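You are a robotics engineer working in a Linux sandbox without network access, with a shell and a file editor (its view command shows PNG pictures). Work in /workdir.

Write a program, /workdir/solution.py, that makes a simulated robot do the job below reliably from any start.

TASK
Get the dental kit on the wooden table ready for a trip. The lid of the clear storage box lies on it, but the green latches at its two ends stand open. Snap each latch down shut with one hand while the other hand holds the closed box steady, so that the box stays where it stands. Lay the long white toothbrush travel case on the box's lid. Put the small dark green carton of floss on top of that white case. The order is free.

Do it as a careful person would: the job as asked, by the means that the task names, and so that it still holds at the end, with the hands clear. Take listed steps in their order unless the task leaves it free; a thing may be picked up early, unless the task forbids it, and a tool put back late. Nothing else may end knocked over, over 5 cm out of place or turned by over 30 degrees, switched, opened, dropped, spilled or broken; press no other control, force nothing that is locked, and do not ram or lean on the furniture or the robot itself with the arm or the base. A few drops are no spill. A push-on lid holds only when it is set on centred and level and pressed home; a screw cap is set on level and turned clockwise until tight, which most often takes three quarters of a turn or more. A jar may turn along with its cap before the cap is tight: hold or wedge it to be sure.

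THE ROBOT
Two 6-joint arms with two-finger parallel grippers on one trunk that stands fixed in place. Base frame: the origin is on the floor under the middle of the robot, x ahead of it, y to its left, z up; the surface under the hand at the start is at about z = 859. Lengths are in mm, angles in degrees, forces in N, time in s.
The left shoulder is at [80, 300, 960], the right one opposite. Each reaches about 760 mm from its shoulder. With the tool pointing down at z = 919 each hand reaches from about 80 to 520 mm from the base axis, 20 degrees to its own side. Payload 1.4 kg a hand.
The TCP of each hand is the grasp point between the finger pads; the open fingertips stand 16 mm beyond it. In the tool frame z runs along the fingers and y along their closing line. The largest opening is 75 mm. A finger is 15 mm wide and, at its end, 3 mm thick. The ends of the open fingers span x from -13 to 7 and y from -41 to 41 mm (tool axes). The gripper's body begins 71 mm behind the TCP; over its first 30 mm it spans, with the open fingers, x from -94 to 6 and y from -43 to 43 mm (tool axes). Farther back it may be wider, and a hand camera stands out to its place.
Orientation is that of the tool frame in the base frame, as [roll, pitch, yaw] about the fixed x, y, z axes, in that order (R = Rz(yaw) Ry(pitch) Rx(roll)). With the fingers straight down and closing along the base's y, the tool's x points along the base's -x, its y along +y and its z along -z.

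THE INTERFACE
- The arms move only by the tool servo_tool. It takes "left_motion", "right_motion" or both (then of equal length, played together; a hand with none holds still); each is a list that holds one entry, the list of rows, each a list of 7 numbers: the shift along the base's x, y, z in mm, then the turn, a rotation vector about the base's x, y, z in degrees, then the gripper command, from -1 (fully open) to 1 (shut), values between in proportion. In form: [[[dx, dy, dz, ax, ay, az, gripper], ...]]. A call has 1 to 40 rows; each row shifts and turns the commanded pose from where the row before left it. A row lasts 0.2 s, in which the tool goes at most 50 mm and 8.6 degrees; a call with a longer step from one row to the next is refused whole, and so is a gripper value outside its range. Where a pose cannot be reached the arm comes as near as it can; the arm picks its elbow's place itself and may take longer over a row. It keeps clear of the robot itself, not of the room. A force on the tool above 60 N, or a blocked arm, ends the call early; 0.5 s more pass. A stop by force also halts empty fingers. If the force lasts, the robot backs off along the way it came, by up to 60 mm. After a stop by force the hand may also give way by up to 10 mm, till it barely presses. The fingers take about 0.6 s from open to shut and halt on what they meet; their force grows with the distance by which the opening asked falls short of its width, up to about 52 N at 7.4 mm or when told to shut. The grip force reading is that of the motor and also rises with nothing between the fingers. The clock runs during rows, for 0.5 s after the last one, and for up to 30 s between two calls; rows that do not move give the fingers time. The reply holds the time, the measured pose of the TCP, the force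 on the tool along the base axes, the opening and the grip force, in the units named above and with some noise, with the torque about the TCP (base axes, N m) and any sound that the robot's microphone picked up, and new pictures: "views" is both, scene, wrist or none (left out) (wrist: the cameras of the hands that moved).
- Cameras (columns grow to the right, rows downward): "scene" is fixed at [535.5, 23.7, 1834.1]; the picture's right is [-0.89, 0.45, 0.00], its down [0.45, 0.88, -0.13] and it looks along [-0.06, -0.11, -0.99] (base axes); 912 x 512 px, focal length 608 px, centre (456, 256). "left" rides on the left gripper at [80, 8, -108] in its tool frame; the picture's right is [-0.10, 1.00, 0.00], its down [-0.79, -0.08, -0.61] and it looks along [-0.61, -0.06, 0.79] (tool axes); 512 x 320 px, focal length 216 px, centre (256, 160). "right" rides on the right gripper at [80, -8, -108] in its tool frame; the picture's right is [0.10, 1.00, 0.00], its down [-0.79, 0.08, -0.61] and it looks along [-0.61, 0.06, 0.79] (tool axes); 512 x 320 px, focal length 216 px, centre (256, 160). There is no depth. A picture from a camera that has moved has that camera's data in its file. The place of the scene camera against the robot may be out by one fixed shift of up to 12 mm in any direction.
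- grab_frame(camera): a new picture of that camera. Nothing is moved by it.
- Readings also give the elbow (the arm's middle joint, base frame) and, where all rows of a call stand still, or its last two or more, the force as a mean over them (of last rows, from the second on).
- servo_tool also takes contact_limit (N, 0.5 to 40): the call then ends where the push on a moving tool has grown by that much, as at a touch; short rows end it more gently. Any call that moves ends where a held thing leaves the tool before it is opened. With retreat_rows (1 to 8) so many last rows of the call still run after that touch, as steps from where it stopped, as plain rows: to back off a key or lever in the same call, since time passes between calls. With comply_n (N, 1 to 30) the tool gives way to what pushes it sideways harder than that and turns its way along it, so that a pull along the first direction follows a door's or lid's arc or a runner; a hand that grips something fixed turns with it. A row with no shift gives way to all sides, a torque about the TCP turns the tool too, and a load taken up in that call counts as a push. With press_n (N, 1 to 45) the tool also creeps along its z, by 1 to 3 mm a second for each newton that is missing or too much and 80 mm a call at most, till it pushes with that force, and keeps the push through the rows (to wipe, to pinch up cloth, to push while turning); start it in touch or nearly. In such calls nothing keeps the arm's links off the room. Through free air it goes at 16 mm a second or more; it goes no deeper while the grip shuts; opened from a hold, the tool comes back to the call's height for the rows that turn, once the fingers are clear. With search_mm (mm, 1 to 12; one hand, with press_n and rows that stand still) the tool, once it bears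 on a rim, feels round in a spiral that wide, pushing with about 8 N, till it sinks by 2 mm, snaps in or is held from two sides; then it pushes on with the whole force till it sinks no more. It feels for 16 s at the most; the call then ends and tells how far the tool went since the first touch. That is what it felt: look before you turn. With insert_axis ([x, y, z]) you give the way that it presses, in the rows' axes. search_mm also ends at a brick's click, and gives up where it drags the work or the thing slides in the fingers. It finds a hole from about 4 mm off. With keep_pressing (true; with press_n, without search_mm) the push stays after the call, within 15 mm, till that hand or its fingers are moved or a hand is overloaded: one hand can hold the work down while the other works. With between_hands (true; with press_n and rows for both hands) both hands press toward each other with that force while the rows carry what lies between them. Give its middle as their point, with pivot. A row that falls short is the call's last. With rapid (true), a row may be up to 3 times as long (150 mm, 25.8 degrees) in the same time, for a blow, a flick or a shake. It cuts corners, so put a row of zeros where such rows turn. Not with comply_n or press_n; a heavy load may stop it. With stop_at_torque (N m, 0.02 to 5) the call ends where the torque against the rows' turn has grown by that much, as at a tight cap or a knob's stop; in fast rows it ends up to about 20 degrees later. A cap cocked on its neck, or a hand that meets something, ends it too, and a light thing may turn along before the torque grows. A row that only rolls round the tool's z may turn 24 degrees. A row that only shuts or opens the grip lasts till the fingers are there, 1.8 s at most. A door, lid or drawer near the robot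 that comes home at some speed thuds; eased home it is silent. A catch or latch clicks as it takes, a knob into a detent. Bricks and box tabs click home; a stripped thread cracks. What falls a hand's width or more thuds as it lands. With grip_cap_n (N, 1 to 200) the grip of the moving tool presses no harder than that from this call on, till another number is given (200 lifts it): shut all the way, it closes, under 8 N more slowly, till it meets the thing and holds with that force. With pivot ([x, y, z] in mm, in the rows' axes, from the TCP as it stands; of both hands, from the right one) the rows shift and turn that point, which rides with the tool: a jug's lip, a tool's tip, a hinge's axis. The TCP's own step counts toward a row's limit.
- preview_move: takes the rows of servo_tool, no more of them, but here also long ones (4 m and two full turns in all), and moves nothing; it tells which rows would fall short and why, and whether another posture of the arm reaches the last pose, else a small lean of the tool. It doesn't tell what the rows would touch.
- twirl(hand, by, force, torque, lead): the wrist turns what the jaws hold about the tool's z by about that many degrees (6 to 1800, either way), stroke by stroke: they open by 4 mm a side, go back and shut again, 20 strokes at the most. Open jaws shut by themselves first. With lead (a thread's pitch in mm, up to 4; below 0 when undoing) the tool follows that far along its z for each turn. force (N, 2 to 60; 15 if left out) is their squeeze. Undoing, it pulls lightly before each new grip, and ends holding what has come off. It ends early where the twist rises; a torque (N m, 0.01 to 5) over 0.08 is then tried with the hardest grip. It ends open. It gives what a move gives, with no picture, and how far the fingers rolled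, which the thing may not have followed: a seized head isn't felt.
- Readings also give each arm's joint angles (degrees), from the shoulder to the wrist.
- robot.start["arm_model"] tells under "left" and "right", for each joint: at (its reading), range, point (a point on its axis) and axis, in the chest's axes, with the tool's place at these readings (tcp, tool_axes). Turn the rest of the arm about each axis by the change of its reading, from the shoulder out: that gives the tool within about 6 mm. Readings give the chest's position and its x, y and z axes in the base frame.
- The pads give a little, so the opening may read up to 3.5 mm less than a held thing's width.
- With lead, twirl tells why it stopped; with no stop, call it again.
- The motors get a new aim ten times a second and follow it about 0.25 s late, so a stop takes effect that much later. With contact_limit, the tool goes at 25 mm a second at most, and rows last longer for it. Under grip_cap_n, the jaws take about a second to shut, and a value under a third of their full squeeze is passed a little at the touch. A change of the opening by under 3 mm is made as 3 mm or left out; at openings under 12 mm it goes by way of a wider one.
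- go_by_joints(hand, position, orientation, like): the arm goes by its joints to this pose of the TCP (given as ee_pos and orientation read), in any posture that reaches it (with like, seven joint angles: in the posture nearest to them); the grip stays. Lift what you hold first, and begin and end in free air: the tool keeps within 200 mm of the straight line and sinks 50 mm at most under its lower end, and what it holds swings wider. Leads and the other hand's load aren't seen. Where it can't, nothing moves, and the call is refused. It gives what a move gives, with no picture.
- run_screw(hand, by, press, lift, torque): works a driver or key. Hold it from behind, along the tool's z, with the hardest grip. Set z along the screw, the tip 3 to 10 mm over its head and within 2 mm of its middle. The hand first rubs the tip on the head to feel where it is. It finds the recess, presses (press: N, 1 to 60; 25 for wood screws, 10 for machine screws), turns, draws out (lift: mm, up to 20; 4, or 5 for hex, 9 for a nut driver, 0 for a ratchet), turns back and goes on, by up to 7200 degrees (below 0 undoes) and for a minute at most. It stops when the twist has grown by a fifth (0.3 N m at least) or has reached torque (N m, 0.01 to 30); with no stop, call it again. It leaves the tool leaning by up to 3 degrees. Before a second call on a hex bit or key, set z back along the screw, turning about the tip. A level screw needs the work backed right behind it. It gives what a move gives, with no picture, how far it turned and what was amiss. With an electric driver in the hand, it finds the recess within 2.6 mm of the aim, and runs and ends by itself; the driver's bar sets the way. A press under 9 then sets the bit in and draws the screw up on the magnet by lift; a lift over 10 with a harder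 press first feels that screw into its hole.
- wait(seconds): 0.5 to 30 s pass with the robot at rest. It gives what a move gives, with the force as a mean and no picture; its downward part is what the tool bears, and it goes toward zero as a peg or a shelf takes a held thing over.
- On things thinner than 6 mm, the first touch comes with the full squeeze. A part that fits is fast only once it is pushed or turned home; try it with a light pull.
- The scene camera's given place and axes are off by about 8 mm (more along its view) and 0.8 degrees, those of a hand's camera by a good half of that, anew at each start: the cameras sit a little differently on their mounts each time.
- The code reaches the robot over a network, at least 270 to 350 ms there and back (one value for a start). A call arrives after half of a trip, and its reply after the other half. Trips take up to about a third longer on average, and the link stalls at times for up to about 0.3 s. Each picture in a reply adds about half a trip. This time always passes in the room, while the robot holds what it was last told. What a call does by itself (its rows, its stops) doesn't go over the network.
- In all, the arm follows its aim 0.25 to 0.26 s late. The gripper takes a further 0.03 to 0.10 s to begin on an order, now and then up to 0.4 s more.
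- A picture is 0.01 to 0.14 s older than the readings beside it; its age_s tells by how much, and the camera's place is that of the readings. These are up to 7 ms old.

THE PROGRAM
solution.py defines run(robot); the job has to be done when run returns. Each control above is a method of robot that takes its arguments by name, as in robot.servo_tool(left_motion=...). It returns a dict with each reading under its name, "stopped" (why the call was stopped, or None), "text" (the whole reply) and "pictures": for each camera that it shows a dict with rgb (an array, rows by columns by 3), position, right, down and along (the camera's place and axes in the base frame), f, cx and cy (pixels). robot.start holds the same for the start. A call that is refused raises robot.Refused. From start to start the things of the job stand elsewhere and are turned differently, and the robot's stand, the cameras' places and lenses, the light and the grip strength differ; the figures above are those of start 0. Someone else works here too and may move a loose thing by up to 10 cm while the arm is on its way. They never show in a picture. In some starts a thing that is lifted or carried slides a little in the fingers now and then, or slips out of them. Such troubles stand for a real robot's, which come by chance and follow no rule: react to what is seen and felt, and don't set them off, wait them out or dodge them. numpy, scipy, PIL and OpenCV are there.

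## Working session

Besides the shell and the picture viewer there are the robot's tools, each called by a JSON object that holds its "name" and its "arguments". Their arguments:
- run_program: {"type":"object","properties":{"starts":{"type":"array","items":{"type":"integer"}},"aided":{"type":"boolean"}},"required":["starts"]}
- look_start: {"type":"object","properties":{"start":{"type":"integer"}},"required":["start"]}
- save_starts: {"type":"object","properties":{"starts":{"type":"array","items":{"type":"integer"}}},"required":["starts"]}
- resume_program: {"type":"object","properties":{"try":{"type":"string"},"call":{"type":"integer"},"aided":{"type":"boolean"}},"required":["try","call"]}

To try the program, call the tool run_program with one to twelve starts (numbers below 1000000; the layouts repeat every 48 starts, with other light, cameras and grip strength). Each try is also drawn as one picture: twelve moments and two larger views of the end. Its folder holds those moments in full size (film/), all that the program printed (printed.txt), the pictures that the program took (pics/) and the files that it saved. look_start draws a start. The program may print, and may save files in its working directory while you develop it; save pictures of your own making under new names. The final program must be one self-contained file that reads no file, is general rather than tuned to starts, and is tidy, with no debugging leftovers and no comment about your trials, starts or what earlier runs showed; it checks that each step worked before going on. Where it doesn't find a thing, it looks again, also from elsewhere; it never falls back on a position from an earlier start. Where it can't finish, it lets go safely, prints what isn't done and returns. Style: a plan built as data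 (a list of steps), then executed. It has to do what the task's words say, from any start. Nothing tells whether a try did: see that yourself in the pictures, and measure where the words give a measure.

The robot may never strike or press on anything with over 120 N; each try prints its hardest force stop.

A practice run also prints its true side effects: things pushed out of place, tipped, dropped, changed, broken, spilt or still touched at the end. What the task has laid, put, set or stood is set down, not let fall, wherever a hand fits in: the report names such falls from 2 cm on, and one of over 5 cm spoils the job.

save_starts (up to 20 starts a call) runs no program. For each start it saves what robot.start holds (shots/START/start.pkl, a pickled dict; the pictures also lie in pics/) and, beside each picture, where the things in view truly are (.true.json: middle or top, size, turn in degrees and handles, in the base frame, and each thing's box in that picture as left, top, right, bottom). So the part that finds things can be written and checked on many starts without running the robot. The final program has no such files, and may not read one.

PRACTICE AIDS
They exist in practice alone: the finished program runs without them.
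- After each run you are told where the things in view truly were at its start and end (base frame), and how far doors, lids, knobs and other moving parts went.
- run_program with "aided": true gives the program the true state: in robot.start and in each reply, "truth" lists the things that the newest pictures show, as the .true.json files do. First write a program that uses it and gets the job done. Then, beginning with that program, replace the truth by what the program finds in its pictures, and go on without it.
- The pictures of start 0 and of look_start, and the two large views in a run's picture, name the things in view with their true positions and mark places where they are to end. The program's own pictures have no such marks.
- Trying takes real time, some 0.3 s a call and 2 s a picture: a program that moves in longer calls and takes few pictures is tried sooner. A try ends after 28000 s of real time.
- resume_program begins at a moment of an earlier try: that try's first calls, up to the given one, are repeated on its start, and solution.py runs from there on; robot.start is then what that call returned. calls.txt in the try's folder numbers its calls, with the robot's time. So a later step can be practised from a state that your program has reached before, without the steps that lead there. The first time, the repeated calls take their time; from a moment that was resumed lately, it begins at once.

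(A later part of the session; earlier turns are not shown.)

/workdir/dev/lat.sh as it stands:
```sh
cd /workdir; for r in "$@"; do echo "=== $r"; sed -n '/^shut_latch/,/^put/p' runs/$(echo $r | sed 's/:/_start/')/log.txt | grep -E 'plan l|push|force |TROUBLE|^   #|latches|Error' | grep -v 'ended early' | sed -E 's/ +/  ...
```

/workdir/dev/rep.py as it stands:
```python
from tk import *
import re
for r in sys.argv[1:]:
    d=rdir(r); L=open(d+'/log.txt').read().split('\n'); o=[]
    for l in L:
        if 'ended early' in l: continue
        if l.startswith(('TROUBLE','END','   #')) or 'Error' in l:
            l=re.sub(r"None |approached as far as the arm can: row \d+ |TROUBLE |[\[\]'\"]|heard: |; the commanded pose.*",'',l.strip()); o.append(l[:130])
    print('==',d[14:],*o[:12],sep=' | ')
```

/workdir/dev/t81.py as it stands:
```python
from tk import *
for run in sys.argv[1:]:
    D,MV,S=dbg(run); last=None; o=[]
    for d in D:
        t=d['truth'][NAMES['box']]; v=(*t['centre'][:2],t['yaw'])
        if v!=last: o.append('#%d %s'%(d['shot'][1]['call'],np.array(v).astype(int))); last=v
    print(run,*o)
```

{"name": "run_program", "arguments": {"starts": [240,241,242,243,244,245,246,247,248,249,250,251], "aided": true}}

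```text
start 240: the program ran to its end; ended at 286 s after 112 calls; force stops 0; side effects: none; picture: runs/079_start240/film.png
truly, at the start (base frame, mm): clear storage box middle [530.0, -64.0, 894.0], turned -166.0 degrees; clear box front latch middle [501.0, 75.0, 941.0], turned to 90.0 degrees (shut 0.0, open 90.0); clear box back latch middle [568.0, -200.0, 941.0], turned to 90.0 degrees (shut 0.0, open 90.0); toothbrush travel case middle [553.0, -347.0, 875.0], turned 84.0 degrees; clear box lid middle [530.0, -64.0, 935.0], turned -166.0 degrees; mint floss pack middle [471.0, 200.0, 868.0], turned -138.0 degrees; floss picks box middle [539.0, -103.0, 878.0], turned -166.0 degrees; toothbrush middle [562.0, -69.0, 901.0], turned -166.0 degrees; throat lozenges pack middle [620.0, 112.0, 878.0], turned 173.0 degrees; whitening strips box middle [499.0, 0.0, 878.0], turned -166.0 degrees; guest towel middle [588.0, -559.0, 859.0], its own corners [[351.0, -373.0, 860.0], [311.0, -662.0, 862.0], [808.0, -734.0, 860.0], [848.0, -445.0, 860.0]], 100% lying open; battery tester button middle [753.0, -289.0, 879.0], slid to -0.0 (shut 0.0, open 2.0); cotton scarf middle [708.0, 484.0, 859.0], its own corners [[485.0, 765.0, 860.0], [434.0, 271.0, 861.0], [929.0, 207.0, 860.0], [980.0, 701.0, 860.0]], 100% lying open; battery tester middle [771.0, -279.0, 870.0], turned -105.0 degrees; rechargeable battery middle [763.0, -125.0, 870.0], turned -93.0 degrees; rechargeable battery middle [767.0, -94.0, 870.0], turned -97.0 degrees
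truly, at the end (base frame, mm): clear storage box middle [530.0, -64.0, 894.0], turned -167.0 degrees; clear box front latch middle [503.0, 67.0, 922.0], turned to -0.0 degrees (shut 0.0, open 90.0); clear box back latch middle [565.0, -192.0, 922.0], turned to -0.0 degrees (shut 0.0, open 90.0); toothbrush travel case middle [514.0, -59.0, 956.0], turned 179.0 degrees; clear box lid middle [530.0, -64.0, 935.0], turned -167.0 degrees; mint floss pack middle [514.0, -59.0, 981.0], turned 116.0 degrees; guest towel middle [588.0, -559.0, 859.0], its own corners [[351.0, -373.0, 860.0], [311.0, -662.0, 862.0], [808.0, -734.0, 860.0], [848.0, -445.0, 860.0]], 100% lying open; floss picks box middle [539.0, -103.0, 878.0], turned -167.0 degrees
truly, parts that move: clear box front latch turns from 0 (shut) to 90 (open) degrees: 90 at the start, -0 to 90 on the way, -0 at the end; clear box back latch turns from 0 (shut) to 90 (open) degrees: 90 at the start, -0 to 90 on the way, -0 at the end; battery tester button slides from 0 (shut) to 2 (open) mm: -0 at the start, -0 to -0 on the way, -0 at the end

start 241: the program ran to its end; ended at 308 s after 117 calls; force stops 0; side effects: none; picture: runs/079_start241/film.png
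truly, at the start (base frame, mm): clear storage box middle [603.0, 62.0, 893.0], turned -175.0 degrees; clear box front latch middle [596.0, 203.0, 940.0], turned to 90.0 degrees (shut 0.0, open 90.0); clear box back latch middle [621.0, -79.0, 940.0], turned to 90.0 degrees (shut 0.0, open 90.0); toothbrush travel case middle [713.0, -183.0, 874.0], turned -14.0 degrees; clear box lid middle [603.0, 62.0, 934.0], turned -175.0 degrees; mint floss pack middle [448.0, 179.0, 867.0], turned -176.0 degrees; whitening strips box middle [582.0, 130.0, 877.0], turned -175.0 degrees; throat lozenges pack middle [654.0, 277.0, 879.0], turned -175.0 degrees; guest towel middle [699.0, -460.0, 859.0], its own corners [[429.0, -327.0, 859.0], [450.0, -618.0, 861.0], [951.0, -587.0, 859.0], [930.0, -296.0, 860.0]], 100% lying open; toothbrush middle [634.0, 53.0, 901.0], turned -175.0 degrees; floss picks box middle [607.0, 22.0, 877.0], turned -175.0 degrees; cotton scarf middle [604.0, 585.0, 858.0], its own corners [[328.0, 815.0, 859.0], [379.0, 321.0, 860.0], [877.0, 359.0, 859.0], [826.0, 853.0, 859.0]], 100% lying open; rechargeable battery middle [769.0, 155.0, 869.0], turned -89.0 degrees; rechargeable battery middle [771.0, 124.0, 869.0], turned -85.0 degrees; battery tester button middle [806.0, -162.0, 878.0], slid to -0.0 (shut 0.0, open 2.0); rechargeable battery middle [774.0, 93.0, 869.0], turned -81.0 degrees
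truly, at the end (base frame, mm): clear storage box middle [603.0, 62.0, 893.0], turned -175.0 degrees; clear box front latch middle [597.0, 195.0, 921.0], turned to -0.0 degrees (shut 0.0, open 90.0); clear box back latch middle [619.0, -70.0, 921.0], turned to -0.0 degrees (shut 0.0, open 90.0); toothbrush travel case middle [594.0, 65.0, 955.0], turned -4.0 degrees; clear box lid middle [603.0, 62.0, 934.0], turned -175.0 degrees; mint floss pack middle [586.0, 59.0, 981.0], turned 129.0 degrees; cotton scarf middle [604.0, 585.0, 858.0], its own corners [[328.0, 815.0, 859.0], [379.0, 321.0, 860.0], [877.0, 359.0, 859.0], [826.0, 853.0, 859.0]], 100% lying open; throat lozenges pack middle [654.0, 277.0, 879.0], turned -175.0 degrees
truly, parts that move: clear box front latch turns from 0 (shut) to 90 (open) degrees: 90 at the start, 0 to 90 on the way, -0 at the end; clear box back latch turns from 0 (shut) to 90 (open) degrees: 90 at the start, -0 to 90 on the way, -0 at the end; battery tester button slides from 0 (shut) to 2 (open) mm: -0 at the start, -0 to -0 on the way, -0 at the end; steam iron heat dial turns from 0 (shut) to 270 (open) degrees: 0 at the start, 0 to 0 on the way, 0 at the end

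start 242: the program ran to its end; ended at 342 s after 135 calls; force stops 0; side effects: none; picture: runs/079_start242/film.png
truly, at the start (base frame, mm): clear storage box middle [549.0, 41.0, 905.0], turned 175.0 degrees; clear box front latch middle [565.0, 182.0, 952.0], turned to 90.0 degrees (shut 0.0, open 90.0); clear box back latch middle [542.0, -100.0, 952.0], turned to 90.0 degrees (shut 0.0, open 90.0); toothbrush travel case middle [627.0, -166.0, 887.0], turned -108.0 degrees; clear box lid middle [549.0, 41.0, 946.0], turned 175.0 degrees; mint floss pack middle [486.0, 274.0, 879.0], turned 0.0 degrees; whitening strips box middle [540.0, 112.0, 889.0], turned 175.0 degrees; throat lozenges pack middle [648.0, 264.0, 891.0], turned 179.0 degrees; toothbrush middle [578.0, 27.0, 912.0], turned 175.0 degrees; floss picks box middle [546.0, 1.0, 889.0], turned 175.0 degrees; guest towel middle [632.0, -474.0, 870.0], its own corners [[378.0, -313.0, 871.0], [367.0, -604.0, 873.0], [868.0, -627.0, 871.0], [879.0, -335.0, 871.0]], 100% lying open; cotton scarf middle [649.0, 575.0, 870.0], its own corners [[399.0, 833.0, 871.0], [397.0, 337.0, 872.0], [897.0, 321.0, 871.0], [898.0, 818.0, 871.0]], 100% lying open; rechargeable battery middle [767.0, 130.0, 881.0], turned -95.0 degrees; rechargeable battery middle [766.0, 99.0, 881.0], turned -91.0 degrees; rechargeable battery middle [765.0, 68.0, 881.0], turned -87.0 degrees; battery dish middle [765.0, 52.0, 879.0], turned -91.0 degrees
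truly, at the end (base frame, mm): clear storage box middle [550.0, 41.0, 905.0], turned 175.0 degrees; clear box front latch middle [566.0, 173.0, 933.0], turned to -0.0 degrees (shut 0.0, open 90.0); clear box back latch middle [544.0, -92.0, 933.0], turned to -0.0 degrees (shut 0.0, open 90.0); toothbrush travel case middle [552.0, 42.0, 968.0], turned -21.0 degrees; clear box lid middle [550.0, 41.0, 946.0], turned 175.0 degrees; mint floss pack middle [552.0, 38.0, 994.0], turned -62.0 degrees; guest towel middle [632.0, -474.0, 870.0], its own corners [[378.0, -313.0, 871.0], [367.0, -604.0, 873.0], [868.0, -627.0, 871.0], [879.0, -335.0, 871.0]], 100% lying open; whitening strips box middle [541.0, 112.0, 889.0], turned 175.0 degrees; throat lozenges pack middle [648.0, 264.0, 891.0], turned 179.0 degrees
truly, parts that move: clear box front latch turns from 0 (shut) to 90 (open) degrees: 90 at the start, -0 to 90 on the way, -0 at the end; clear box back latch turns from 0 (shut) to 90 (open) degrees: 90 at the start, -0 to 90 on the way, -0 at the end; battery tester button slides from 0 (shut) to 2 (open) mm: -0 at the start, -0 to -0 on the way, -0 at the end

start 243: the program ran to its end; ended at 294 s after 116 calls; force stops 0; side effects: none; picture: runs/079_start243/film.png
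truly, at the start (base frame, mm): clear storage box middle [566.0, 60.0, 896.0], turned 139.0 degrees; clear box front latch middle [663.0, 164.0, 943.0], turned to 90.0 degrees (shut 0.0, open 90.0); clear box back latch middle [477.0, -50.0, 943.0], turned to 90.0 degrees (shut 0.0, open 90.0); toothbrush travel case middle [469.0, -220.0, 878.0], turned -133.0 degrees; clear box lid middle [566.0, 60.0, 937.0], turned 139.0 degrees; mint floss pack middle [501.0, 273.0, 870.0], turned -23.0 degrees; throat lozenges pack middle [601.0, 239.0, 882.0], turned 175.0 degrees; whitening strips box middle [601.0, 123.0, 880.0], turned 139.0 degrees; guest towel middle [628.0, -505.0, 861.0], its own corners [[385.0, -327.0, 862.0], [355.0, -617.0, 864.0], [854.0, -673.0, 862.0], [884.0, -383.0, 862.0]], 100% lying open; floss picks box middle [540.0, 30.0, 880.0], turned 139.0 degrees; toothbrush middle [581.0, 31.0, 903.0], turned 139.0 degrees; battery tester button middle [784.0, -230.0, 881.0], slid to -0.0 (shut 0.0, open 2.0); cotton scarf middle [715.0, 541.0, 861.0], its own corners [[483.0, 815.0, 862.0], [448.0, 319.0, 863.0], [945.0, 271.0, 862.0], [980.0, 766.0, 862.0]], 100% lying open; battery tester middle [802.0, -219.0, 872.0], turned -103.0 degrees
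truly, at the end (base frame, mm): clear storage box middle [568.0, 60.0, 896.0], turned 139.0 degrees; clear box front latch middle [659.0, 157.0, 924.0], turned to -0.0 degrees (shut 0.0, open 90.0); clear box back latch middle [485.0, -44.0, 924.0], turned to -0.0 degrees (shut 0.0, open 90.0); toothbrush travel case middle [562.0, 58.0, 959.0], turned -42.0 degrees; clear box lid middle [568.0, 60.0, 937.0], turned 139.0 degrees; mint floss pack middle [561.0, 53.0, 986.0], turned 10.0 degrees; throat lozenges pack middle [601.0, 239.0, 882.0], turned 175.0 degrees; guest towel middle [628.0, -505.0, 861.0], its own corners [[385.0, -327.0, 862.0], [355.0, -617.0, 864.0], [854.0, -673.0, 862.0], [884.0, -383.0, 862.0]], 100% lying open
truly, parts that move: clear box front latch turns from 0 (shut) to 90 (open) degrees: 90 at the start, -0 to 90 on the way, -0 at the end; clear box back latch turns from 0 (shut) to 90 (open) degrees: 90 at the start, -0 to 90 on the way, -0 at the end; battery tester button slides from 0 (shut) to 2 (open) mm: -0 at the start, -0 to -0 on the way, -0 at the end

start 244: the program ran to its end; ended at 332 s after 132 calls; force stops 0; side effects: none; picture: runs/079_start244/film.png
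truly, at the start (base frame, mm): clear storage box middle [552.0, 52.0, 901.0], turned 163.0 degrees; clear box front latch middle [599.0, 186.0, 948.0], turned to 90.0 degrees (shut 0.0, open 90.0); clear box back latch middle [515.0, -84.0, 948.0], turned to 90.0 degrees (shut 0.0, open 90.0); toothbrush travel case middle [491.0, -228.0, 882.0], turned 13.0 degrees; clear box lid middle [552.0, 52.0, 942.0], turned 163.0 degrees; mint floss pack middle [405.0, 143.0, 875.0], turned -23.0 degrees; throat lozenges pack middle [556.0, 235.0, 887.0], turned 176.0 degrees; whitening strips box middle [559.0, 123.0, 885.0], turned 163.0 degrees; guest towel middle [598.0, -509.0, 867.0], its own corners [[353.0, -333.0, 867.0], [326.0, -623.0, 869.0], [825.0, -674.0, 867.0], [853.0, -384.0, 868.0]], 100% lying open; floss picks box middle [540.0, 14.0, 885.0], turned 163.0 degrees; toothbrush middle [577.0, 32.0, 909.0], turned 163.0 degrees; battery tester button middle [751.0, -232.0, 886.0], slid to -0.0 (shut 0.0, open 2.0); cotton scarf middle [674.0, 538.0, 867.0], its own corners [[439.0, 810.0, 867.0], [410.0, 314.0, 868.0], [907.0, 271.0, 867.0], [937.0, 766.0, 867.0]], 100% lying open; battery tester middle [769.0, -221.0, 877.0], turned -102.0 degrees; rechargeable battery middle [755.0, -67.0, 877.0], turned -90.0 degrees; rechargeable battery middle [766.0, 87.0, 877.0], turned -98.0 degrees
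truly, at the end (base frame, mm): clear storage box middle [553.0, 52.0, 901.0], turned 163.0 degrees; clear box front latch middle [598.0, 178.0, 929.0], turned to -0.0 degrees (shut 0.0, open 90.0); clear box back latch middle [518.0, -76.0, 929.0], turned to -0.0 degrees (shut 0.0, open 90.0); toothbrush travel case middle [541.0, 49.0, 964.0], turned -31.0 degrees; clear box lid middle [553.0, 52.0, 942.0], turned 163.0 degrees; mint floss pack middle [542.0, 49.0, 990.0], turned 14.0 degrees; throat lozenges pack middle [556.0, 235.0, 887.0], turned 176.0 degrees; guest towel middle [598.0, -509.0, 867.0], its own corners [[353.0, -333.0, 867.0], [326.0, -623.0, 869.0], [825.0, -674.0, 867.0], [853.0, -384.0, 868.0]], 100% lying open; whitening strips box middle [560.0, 123.0, 885.0], turned 163.0 degrees
truly, parts that move: clear box front latch turns from 0 (shut) to 90 (open) degrees: 90 at the start, -0 to 90 on the way, -0 at the end; clear box back latch turns from 0 (shut) to 90 (open) degrees: 90 at the start, 0 to 90 on the way, -0 at the end; battery tester button slides from 0 (shut) to 2 (open) mm: -0 at the start, -0 to -0 on the way, -0 at the end

start 245: the program ran to its end; ended at 278 s after 109 calls; force stops 0; side effects: none; picture: runs/079_start245/film.png
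truly, at the start (base frame, mm): clear storage box middle [494.0, -52.0, 902.0], turned -168.0 degrees; clear box front latch middle [469.0, 88.0, 949.0], turned to 90.0 degrees (shut 0.0, open 90.0); clear box back latch middle [529.0, -189.0, 949.0], turned to 90.0 degrees (shut 0.0, open 90.0); toothbrush travel case middle [451.0, -313.0, 883.0], turned 97.0 degrees; clear box lid middle [494.0, -52.0, 943.0], turned -168.0 degrees; mint floss pack middle [424.0, 200.0, 876.0], turned 107.0 degrees; throat lozenges pack middle [493.0, 174.0, 888.0], turned -178.0 degrees; floss picks box middle [502.0, -91.0, 886.0], turned -168.0 degrees; toothbrush middle [526.0, -57.0, 910.0], turned -168.0 degrees; whitening strips box middle [465.0, 14.0, 886.0], turned -168.0 degrees; cotton scarf middle [580.0, 488.0, 868.0], its own corners [[317.0, 732.0, 868.0], [342.0, 236.0, 869.0], [842.0, 249.0, 868.0], [816.0, 745.0, 868.0]], 100% lying open; guest towel middle [621.0, -560.0, 868.0], its own corners [[358.0, -413.0, 868.0], [364.0, -704.0, 870.0], [866.0, -699.0, 868.0], [861.0, -408.0, 869.0]], 100% lying open
truly, at the end (base frame, mm): clear storage box middle [494.0, -52.0, 902.0], turned -168.0 degrees; clear box front latch middle [471.0, 80.0, 930.0], turned to -0.0 degrees (shut 0.0, open 90.0); clear box back latch middle [527.0, -181.0, 930.0], turned to -0.0 degrees (shut 0.0, open 90.0); toothbrush travel case middle [491.0, -50.0, 965.0], turned 176.0 degrees; clear box lid middle [494.0, -52.0, 943.0], turned -168.0 degrees; mint floss pack middle [491.0, -40.0, 991.0], turned 84.0 degrees; throat lozenges pack middle [493.0, 174.0, 888.0], turned -178.0 degrees; cotton scarf middle [580.0, 488.0, 868.0], its own corners [[316.0, 732.0, 868.0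], [344.0, 236.0, 869.0], [841.0, 249.0, 868.0], [816.0, 745.0, 868.0]], 100% lying open; floss picks box middle [502.0, -91.0, 886.0], turned -168.0 degrees; guest towel middle [621.0, -560.0, 868.0], its own corners [[358.0, -413.0, 868.0], [364.0, -704.0, 870.0], [866.0, -699.0, 868.0], [861.0, -408.0, 869.0]], 100% lying open; whitening strips box middle [464.0, 14.0, 886.0], turned -168.0 degrees; toothbrush middle [526.0, -57.0, 910.0], turned -168.0 degrees
truly, parts that move: clear box front latch turns from 0 (shut) to 90 (open) degrees: 90 at the start, -0 to 90 on the way, -0 at the end; clear box back latch turns from 0 (shut) to 90 (open) degrees: 90 at the start, -0 to 90 on the way, -0 at the end; battery tester button slides from 0 (shut) to 2 (open) mm: -0 at the start, -0 to -0 on the way, -0 at the end

start 246: the program ran to its end; ended at 319 s after 119 calls; force stops 0; side effects: none; picture: runs/079_start246/film.png
truly, at the start (base frame, mm): clear storage box middle [572.0, -86.0, 886.0], turned 139.0 degrees; clear box front latch middle [669.0, 17.0, 933.0], turned to 90.0 degrees (shut 0.0, open 90.0); clear box back latch middle [483.0, -197.0, 933.0], turned to 90.0 degrees (shut 0.0, open 90.0); toothbrush travel case middle [619.0, -279.0, 867.0], turned -86.0 degrees; clear box lid middle [572.0, -86.0, 927.0], turned 139.0 degrees; mint floss pack middle [497.0, 195.0, 860.0], turned 161.0 degrees; floss picks box middle [546.0, -117.0, 870.0], turned 139.0 degrees; toothbrush middle [587.0, -115.0, 893.0], turned 139.0 degrees; throat lozenges pack middle [640.0, 149.0, 871.0], turned -177.0 degrees; cotton scarf middle [665.0, 504.0, 851.0], its own corners [[398.0, 744.0, 852.0], [431.0, 248.0, 853.0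], [930.0, 268.0, 852.0], [897.0, 764.0, 852.0]], 100% lying open; whitening strips box middle [607.0, -24.0, 870.0], turned 139.0 degrees; guest towel middle [723.0, -544.0, 851.0], its own corners [[458.0, -401.0, 852.0], [467.0, -692.0, 854.0], [969.0, -679.0, 852.0], [960.0, -388.0, 852.0]], 100% lying open; battery tester button middle [840.0, -250.0, 871.0], slid to -0.0 (shut 0.0, open 2.0)
truly, at the end (base frame, mm): clear storage box middle [568.0, -88.0, 886.0], turned 140.0 degrees; clear box front latch middle [658.0, 10.0, 914.0], turned to -0.0 degrees (shut 0.0, open 90.0); clear box back latch middle [487.0, -193.0, 914.0], turned to -0.0 degrees (shut 0.0, open 90.0); toothbrush travel case middle [548.0, -85.0, 948.0], turned -46.0 degrees; clear box lid middle [568.0, -88.0, 927.0], turned 140.0 degrees; mint floss pack middle [541.0, -92.0, 974.0], turned 146.0 degrees; floss picks box middle [543.0, -119.0, 870.0], turned 140.0 degrees; toothbrush middle [584.0, -117.0, 893.0], turned 140.0 degrees
truly, parts that move: clear box front latch turns from 0 (shut) to 90 (open) degrees: 90 at the start, -0 to 90 on the way, -0 at the end; clear box back latch turns from 0 (shut) to 90 (open) degrees: 90 at the start, -0 to 90 on the way, -0 at the end; battery tester button slides from 0 (shut) to 2 (open) mm: -0 at the start, -0 to -0 on the way, -0 at the end

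start 247: the program ran to its end; ended at 306 s after 119 calls; force stops 0; side effects: none; picture: runs/079_start247/film.png
truly, at the start (base frame, mm): clear storage box middle [516.0, 17.0, 900.0], turned 172.0 degrees; clear box front latch middle [542.0, 156.0, 947.0], turned to 90.0 degrees (shut 0.0, open 90.0); clear box back latch middle [501.0, -124.0, 947.0], turned to 90.0 degrees (shut 0.0, open 90.0); toothbrush travel case middle [448.0, -256.0, 882.0], turned 45.0 degrees; clear box lid middle [516.0, 17.0, 941.0], turned 172.0 degrees; mint floss pack middle [405.0, 172.0, 875.0], turned -128.0 degrees; whitening strips box middle [511.0, 88.0, 884.0], turned 172.0 degrees; throat lozenges pack middle [638.0, 176.0, 887.0], turned 174.0 degrees; cotton scarf middle [632.0, 489.0, 866.0], its own corners [[405.0, 767.0, 866.0], [361.0, 273.0, 868.0], [858.0, 216.0, 866.0], [901.0, 710.0, 866.0]], 100% lying open; guest towel middle [527.0, -555.0, 866.0], its own corners [[287.0, -373.0, 866.0], [252.0, -662.0, 869.0], [750.0, -727.0, 866.0], [785.0, -437.0, 867.0]], 100% lying open; toothbrush middle [544.0, 1.0, 908.0], turned 172.0 degrees; floss picks box middle [510.0, -23.0, 884.0], turned 172.0 degrees; rechargeable battery middle [712.0, 36.0, 876.0], turned -100.0 degrees; rechargeable battery middle [709.0, 5.0, 876.0], turned -96.0 degrees; rechargeable battery middle [699.0, -87.0, 876.0], turned -96.0 degrees; rechargeable battery middle [706.0, -26.0, 876.0], turned -92.0 degrees
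truly, at the end (base frame, mm): clear storage box middle [517.0, 16.0, 900.0], turned 172.0 degrees; clear box front latch middle [541.0, 147.0, 929.0], turned to -0.0 degrees (shut 0.0, open 90.0); clear box back latch middle [502.0, -117.0, 929.0], turned to -0.0 degrees (shut 0.0, open 90.0); toothbrush travel case middle [522.0, 14.0, 963.0], turned 166.0 degrees; clear box lid middle [517.0, 16.0, 941.0], turned 172.0 degrees; mint floss pack middle [522.0, 15.0, 990.0], turned 93.0 degrees; guest towel middle [527.0, -555.0, 866.0], its own corners [[287.0, -373.0, 866.0], [252.0, -662.0, 869.0], [750.0, -727.0, 866.0], [785.0, -437.0, 867.0]], 100% lying open; cotton scarf middle [632.0, 489.0, 866.0], its own corners [[405.0, 767.0, 866.0], [361.0, 273.0, 868.0], [858.0, 216.0, 866.0], [901.0, 710.0, 866.0]], 100% lying open; whitening strips box middle [512.0, 87.0, 884.0], turned 172.0 degrees
truly, parts that move: clear box front latch turns from 0 (shut) to 90 (open) degrees: 90 at the start, -0 to 90 on the way, -0 at the end; clear box back latch turns from 0 (shut) to 90 (open) degrees: 90 at the start, -0 to 90 on the way, -0 at the end; battery tester button slides from 0 (shut) to 2 (open) mm: -0 at the start, -0 to -0 on the way, -0 at the end

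start 248: the program ran to its end; ended at 328 s after 122 calls; force stops 0; side effects: none; picture: runs/079_start248/film.png
truly, at the start (base frame, mm): clear storage box middle [524.0, -66.0, 886.0], turned -140.0 degrees; clear box front latch middle [437.0, 46.0, 933.0], turned to 90.0 degrees (shut 0.0, open 90.0); clear box back latch middle [619.0, -171.0, 933.0], turned to 90.0 degrees (shut 0.0, open 90.0); toothbrush travel case middle [500.0, -278.0, 868.0], turned -96.0 degrees; clear box lid middle [524.0, -66.0, 927.0], turned -140.0 degrees; mint floss pack middle [450.0, 161.0, 861.0], turned -151.0 degrees; throat lozenges pack middle [628.0, 151.0, 873.0], turned 174.0 degrees; floss picks box middle [550.0, -97.0, 870.0], turned -140.0 degrees; whitening strips box middle [468.0, -22.0, 870.0], turned -140.0 degrees; toothbrush middle [555.0, -56.0, 894.0], turned -140.0 degrees; guest towel middle [600.0, -518.0, 852.0], its own corners [[362.0, -334.0, 852.0], [324.0, -623.0, 855.0], [821.0, -692.0, 852.0], [859.0, -402.0, 853.0]], 100% lying open; cotton scarf middle [714.0, 525.0, 852.0], its own corners [[489.0, 805.0, 852.0], [441.0, 311.0, 854.0], [937.0, 250.0, 852.0], [985.0, 744.0, 852.0]], 100% lying open
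truly, at the end (base frame, mm): clear storage box middle [525.0, -65.0, 886.0], turned -140.0 degrees; clear box front latch middle [444.0, 40.0, 914.0], turned to -0.0 degrees (shut 0.0, open 90.0); clear box back latch middle [614.0, -165.0, 914.0], turned to -0.0 degrees (shut 0.0, open 90.0); toothbrush travel case middle [520.0, -57.0, 949.0], turned -123.0 degrees; clear box lid middle [525.0, -65.0, 927.0], turned -140.0 degrees; mint floss pack middle [510.0, -52.0, 976.0], turned 144.0 degrees; guest towel middle [600.0, -518.0, 852.0], its own corners [[362.0, -334.0, 852.0], [324.0, -623.0, 855.0], [821.0, -692.0, 852.0], [859.0, -402.0, 853.0]], 100% lying open
truly, parts that move: clear box front latch turns from 0 (shut) to 90 (open) degrees: 90 at the start, 0 to 90 on the way, -0 at the end; clear box back latch turns from 0 (shut) to 90 (open) degrees: 90 at the start, -0 to 90 on the way, -0 at the end; battery tester button slides from 0 (shut) to 2 (open) mm: -0 at the start, -0 to -0 on the way, -0 at the end

start 249: the program ran to its end; ended at 320 s after 118 calls; force stops 0; side effects: none; picture: runs/079_start249/film.png
truly, at the start (base frame, mm): clear storage box middle [516.0, 36.0, 892.0], turned -123.0 degrees; clear box front latch middle [400.0, 117.0, 939.0], turned to 90.0 degrees (shut 0.0, open 90.0); clear box back latch middle [638.0, -36.0, 939.0], turned to 90.0 degrees (shut 0.0, open 90.0); toothbrush travel case middle [494.0, -182.0, 873.0], turned 72.0 degrees; clear box lid middle [516.0, 36.0, 932.0], turned -123.0 degrees; mint floss pack middle [579.0, 294.0, 866.0], turned 3.0 degrees; throat lozenges pack middle [564.0, 248.0, 877.0], turned 179.0 degrees; whitening strips box middle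 [449.0, 61.0, 876.0], turned -123.0 degrees; guest towel middle [593.0, -449.0, 857.0], its own corners [[340.0, -286.0, 857.0], [327.0, -577.0, 860.0], [829.0, -603.0, 857.0], [842.0, -311.0, 858.0]], 100% lying open; toothbrush middle [542.0, 55.0, 899.0], turned -123.0 degrees; floss picks box middle [549.0, 14.0, 876.0], turned -123.0 degrees; battery tester button middle [733.0, -165.0, 877.0], slid to -0.0 (shut 0.0, open 2.0); rechargeable battery middle [732.0, 155.0, 867.0], turned -95.0 degrees; cotton scarf middle [617.0, 600.0, 857.0], its own corners [[369.0, 860.0, 857.0], [364.0, 363.0, 859.0], [863.0, 345.0, 857.0], [868.0, 842.0, 858.0]], 100% lying open; rechargeable battery middle [731.0, 124.0, 867.0], turned -91.0 degrees; battery tester middle [750.0, -153.0, 868.0], turned -99.0 degrees
truly, at the end (base frame, mm): clear storage box middle [512.0, 39.0, 892.0], turned -123.0 degrees; clear box front latch middle [404.0, 116.0, 920.0], turned to -0.0 degrees (shut 0.0, open 90.0); clear box back latch middle [626.0, -30.0, 920.0], turned to -0.0 degrees (shut 0.0, open 90.0); toothbrush travel case middle [506.0, 37.0, 955.0], turned 77.0 degrees; clear box lid middle [512.0, 39.0, 932.0], turned -123.0 degrees; mint floss pack middle [503.0, 37.0, 981.0], turned -9.0 degrees; throat lozenges pack middle [564.0, 248.0, 877.0], turned 179.0 degrees; guest towel middle [593.0, -449.0, 857.0], its own corners [[340.0, -286.0, 857.0], [327.0, -577.0, 860.0], [829.0, -603.0, 857.0], [842.0, -311.0, 858.0]], 100% lying open; whitening strips box middle [446.0, 65.0, 876.0], turned -123.0 degrees; cotton scarf middle [617.0, 600.0, 857.0], its own corners [[369.0, 860.0, 857.0], [364.0, 363.0, 859.0], [863.0, 345.0, 857.0], [868.0, 842.0, 858.0]],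 100% lying open
truly, parts that move: clear box front latch turns from 0 (shut) to 90 (open) degrees: 90 at the start, 0 to 90 on the way, -0 at the end; clear box back latch turns from 0 (shut) to 90 (open) degrees: 90 at the start, -0 to 90 on the way, -0 at the end; battery tester button slides from 0 (shut) to 2 (open) mm: -0 at the start, -0 to -0 on the way, -0 at the end

start 250: the program ran to its end; ended at 290 s after 120 calls; force stops 0; side effects: none; picture: runs/079_start250/film.png
truly, at the start (base frame, mm): clear storage box middle [476.0, 69.0, 889.0], turned 162.0 degrees; clear box front latch middle [525.0, 202.0, 936.0], turned to 90.0 degrees (shut 0.0, open 90.0); clear box back latch middle [437.0, -67.0, 936.0], turned to 90.0 degrees (shut 0.0, open 90.0); toothbrush travel case middle [460.0, -139.0, 870.0], turned -92.0 degrees; clear box lid middle [476.0, 69.0, 930.0], turned 162.0 degrees; mint floss pack middle [446.0, 293.0, 864.0], turned 120.0 degrees; throat lozenges pack middle [552.0, 274.0, 876.0], turned -174.0 degrees; whitening strips box middle [484.0, 140.0, 873.0], turned 162.0 degrees; toothbrush middle [501.0, 48.0, 897.0], turned 162.0 degrees; floss picks box middle [464.0, 31.0, 873.0], turned 162.0 degrees; guest towel middle [668.0, -414.0, 855.0], its own corners [[396.0, -284.0, 855.0], [420.0, -574.0, 858.0], [921.0, -538.0, 855.0], [897.0, -247.0, 856.0]], 100% lying open; rechargeable battery middle [730.0, 202.0, 865.0], turned -88.0 degrees; rechargeable battery middle [733.0, 171.0, 865.0], turned -84.0 degrees; cotton scarf middle [561.0, 630.0, 855.0], its own corners [[282.0, 856.0, 855.0], [339.0, 363.0, 857.0], [837.0, 407.0, 855.0], [780.0, 900.0, 855.0]], 100% lying open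; rechargeable battery middle [736.0, 140.0, 865.0], turned -80.0 degrees; battery dish middle [738.0, 124.0, 863.0], turned -84.0 degrees
truly, at the end (base frame, mm): clear storage box middle [476.0, 70.0, 889.0], turned 162.0 degrees; clear box front latch middle [521.0, 195.0, 918.0], turned to -0.0 degrees (shut 0.0, open 90.0); clear box back latch middle [440.0, -58.0, 918.0], turned to -0.0 degrees (shut 0.0, open 90.0); toothbrush travel case middle [481.0, 67.0, 952.0], turned -22.0 degrees; clear box lid middle [476.0, 70.0, 930.0], turned 162.0 degrees; mint floss pack middle [480.0, 67.0, 978.0], turned 90.0 degrees; throat lozenges pack middle [552.0, 274.0, 876.0], turned -174.0 degrees; whitening strips box middle [483.0, 141.0, 873.0], turned 162.0 degrees; cotton scarf middle [561.0, 630.0, 855.0], its own corners [[282.0, 856.0, 855.0], [339.0, 363.0, 857.0], [837.0, 407.0, 855.0], [780.0, 900.0, 855.0]], 100% lying open; guest towel middle [668.0, -414.0, 855.0], its own corners [[396.0, -284.0, 855.0], [420.0, -574.0, 858.0], [921.0, -538.0, 855.0], [897.0, -247.0, 856.0]], 100% lying open; floss picks box middle [464.0, 32.0, 873.0], turned 162.0 degrees; toothbrush middle [501.0, 49.0, 897.0], turned 162.0 degrees
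truly, parts that move: clear box front latch turns from 0 (shut) to 90 (open) degrees: 90 at the start, 0 to 90 on the way, -0 at the end; clear box back latch turns from 0 (shut) to 90 (open) degrees: 90 at the start, -0 to 90 on the way, -0 at the end; battery tester button slides from 0 (shut) to 2 (open) mm: -0 at the start, -0 to -0 on the way, -0 at the end

start 251: the program ran to its end; ended at 382 s after 143 calls; force stops 0; side effects: none; picture: runs/079_start251/film.png
truly, at the start (base frame, mm): clear storage box middle [523.0, -49.0, 885.0], turned -100.0 degrees; clear box front latch middle [384.0, -19.0, 932.0], turned to 90.0 degrees (shut 0.0, open 90.0); clear box back latch middle [663.0, -70.0, 932.0], turned to 90.0 degrees (shut 0.0, open 90.0); toothbrush travel case middle [573.0, -217.0, 866.0], turned 101.0 degrees; clear box lid middle [523.0, -49.0, 926.0], turned -100.0 degrees; mint floss pack middle [475.0, 166.0, 860.0], turned -115.0 degrees; throat lozenges pack middle [569.0, 205.0, 870.0], turned 179.0 degrees; whitening strips box middle [451.0, -51.0, 869.0], turned -100.0 degrees; floss picks box middle [562.0, -56.0, 869.0], turned -100.0 degrees; toothbrush middle [540.0, -22.0, 893.0], turned -100.0 degrees; cotton scarf middle [656.0, 515.0, 851.0], its own corners [[404.0, 771.0, 851.0], [406.0, 275.0, 853.0], [906.0, 263.0, 851.0], [904.0, 760.0, 851.0]], 100% lying open; guest towel middle [647.0, -534.0, 851.0], its own corners [[391.0, -375.0, 851.0], [383.0, -666.0, 854.0], [884.0, -685.0, 851.0], [893.0, -394.0, 852.0]], 100% lying open; battery tester middle [800.0, -236.0, 861.0], turned -99.0 degrees; rechargeable battery middle [775.0, -84.0, 861.0], turned -87.0 degrees; rechargeable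 battery middle [777.0, 71.0, 861.0], turned -95.0 degrees
truly, at the end (base frame, mm): clear storage box middle [518.0, -53.0, 885.0], turned -103.0 degrees; clear box front latch middle [389.0, -19.0, 914.0], turned to -0.0 degrees (shut 0.0, open 90.0); clear box back latch middle [649.0, -78.0, 914.0], turned to -0.0 degrees (shut 0.0, open 90.0); toothbrush travel case middle [516.0, -43.0, 948.0], turned 82.0 degrees; clear box lid middle [518.0, -53.0, 926.0], turned -103.0 degrees; mint floss pack middle [508.0, -42.0, 974.0], turned -157.0 degrees; throat lozenges pack middle [569.0, 205.0, 870.0], turned 179.0 degrees; whitening strips box middle [446.0, -53.0, 869.0], turned -103.0 degrees; guest towel middle [647.0, -534.0, 851.0], its own corners [[391.0, -375.0, 851.0], [383.0, -666.0, 854.0], [884.0, -685.0, 851.0], [893.0, -394.0, 852.0]], 100% lying open
truly, parts that move: clear box front latch turns from 0 (shut) to 90 (open) degrees: 90 at the start, -0 to 90 on the way, -0 at the end; clear box back latch turns from 0 (shut) to 90 (open) degrees: 90 at the start, -0 to 90 on the way, -0 at the end; battery tester button slides from 0 (shut) to 2 (open) mm: -0 at the start, -0 to -0 on the way, -0 at the end
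```

```bash
cd /workdir/dev && python3 rep.py $(for i in $(seq 240 251); do echo 079:$i; done) | cut -c1-260; cat ../runs/079*/printed.txt; grep -h latches ../runs/079*/log.txt | awk '{for(i=2;i<=3;i++) if($i>15&&$i<75) print}'; sh lat.sh 079:251
```

```text
== | 079_start240 | #30 click | #53 click | END #112 cpu 54
== | 079_start241 | #32 click | #55 click | END #117 cpu 55
== | 079_start242 | #32 click | #56 click | #76 stopped in row 9 (right hand): the held thing left the tool | END #135 cpu 62
== | 079_start243 | #32 click | #56 click | END #116 cpu 55
== | 079_start244 | #31 click | #53 click | #73 stopped in row 5 (right hand): the held thing left the tool | END #132 cpu 63
== | 079_start245 | #30 click | #52 click | END #109 cpu 54
== | 079_start246 | #33 click | #56 click | END #119 cpu 54
== | 079_start247 | #32 click | #56 click | END #119 cpu 50
== | 079_start248 | #34 click | #61 click | #114 stopped in row 4 (left hand): the held thing left the tool | END #122 cpu 53
== | 079_start249 | #33 click | #56 click | the case is not seen where it was #68 | END #118 cpu 59
== | 079_start250 | #31 click | #55 click | END #120 cpu 54
== | 079_start251 | #31 click | the latch has not clicked #58 | #83 click | END #143 cpu 66
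   latches 16 12
   latches 9 18
   latches 9 17
   latches 9 17
=== 079:251
 plan latch A left right 0 [-6 -31 -166 -0] [38 2 -46 -12 -102]
 0.19 [-1 -8 -2] [0 3 -25] -> #30 [-1 8 -28] [-16 -101 -2]
 0.19 [-2 -18 -4] [1 11 -39] CLICK -> #31 [-1 6 -29] [-16 -101 -1]
 latches 0 91
 plan latch B right left -1 [74 -23 13 22] [-6 -16 -161 21 -187]
 0.19 [0 -8 -2] [0 2 -31] -> #54 [24 13 -19] [16 -191 -4]
 0.19 [-1 -18 -4] [0 9 -47] -> #55 [25 8 -16] [17 -193 -5]
 0.19 [-1 -26 -5] [1 18 -44] -> #56 [27 5 -18] [16 -193 -4]
 0.24 [-1 -12 -2] [0 0 -48] -> #57 [27 4 -17] [16 -194 -5]
 0.24 [-2 -32 -6] [1 22 -42] -> #58 [29 1 -18] [16 -195 -4]
TROUBLE the latch has not clicked #58
 plan latch B right left -1 [70 -23 18 23] [-4 -21 -159 21 -191]
 0.19 [0 -8 -2] [0 2 -31] CLICK -> #83 [23 5 -26] [18 -196 -4]
 latches 9 18
079:251 #0 [ 523  -49 -100] #38 [ 523  -50 -100] #68 [ 518  -53 -103] #90 [ 518  -54 -103] #113 [ 518  -53 -103]
```

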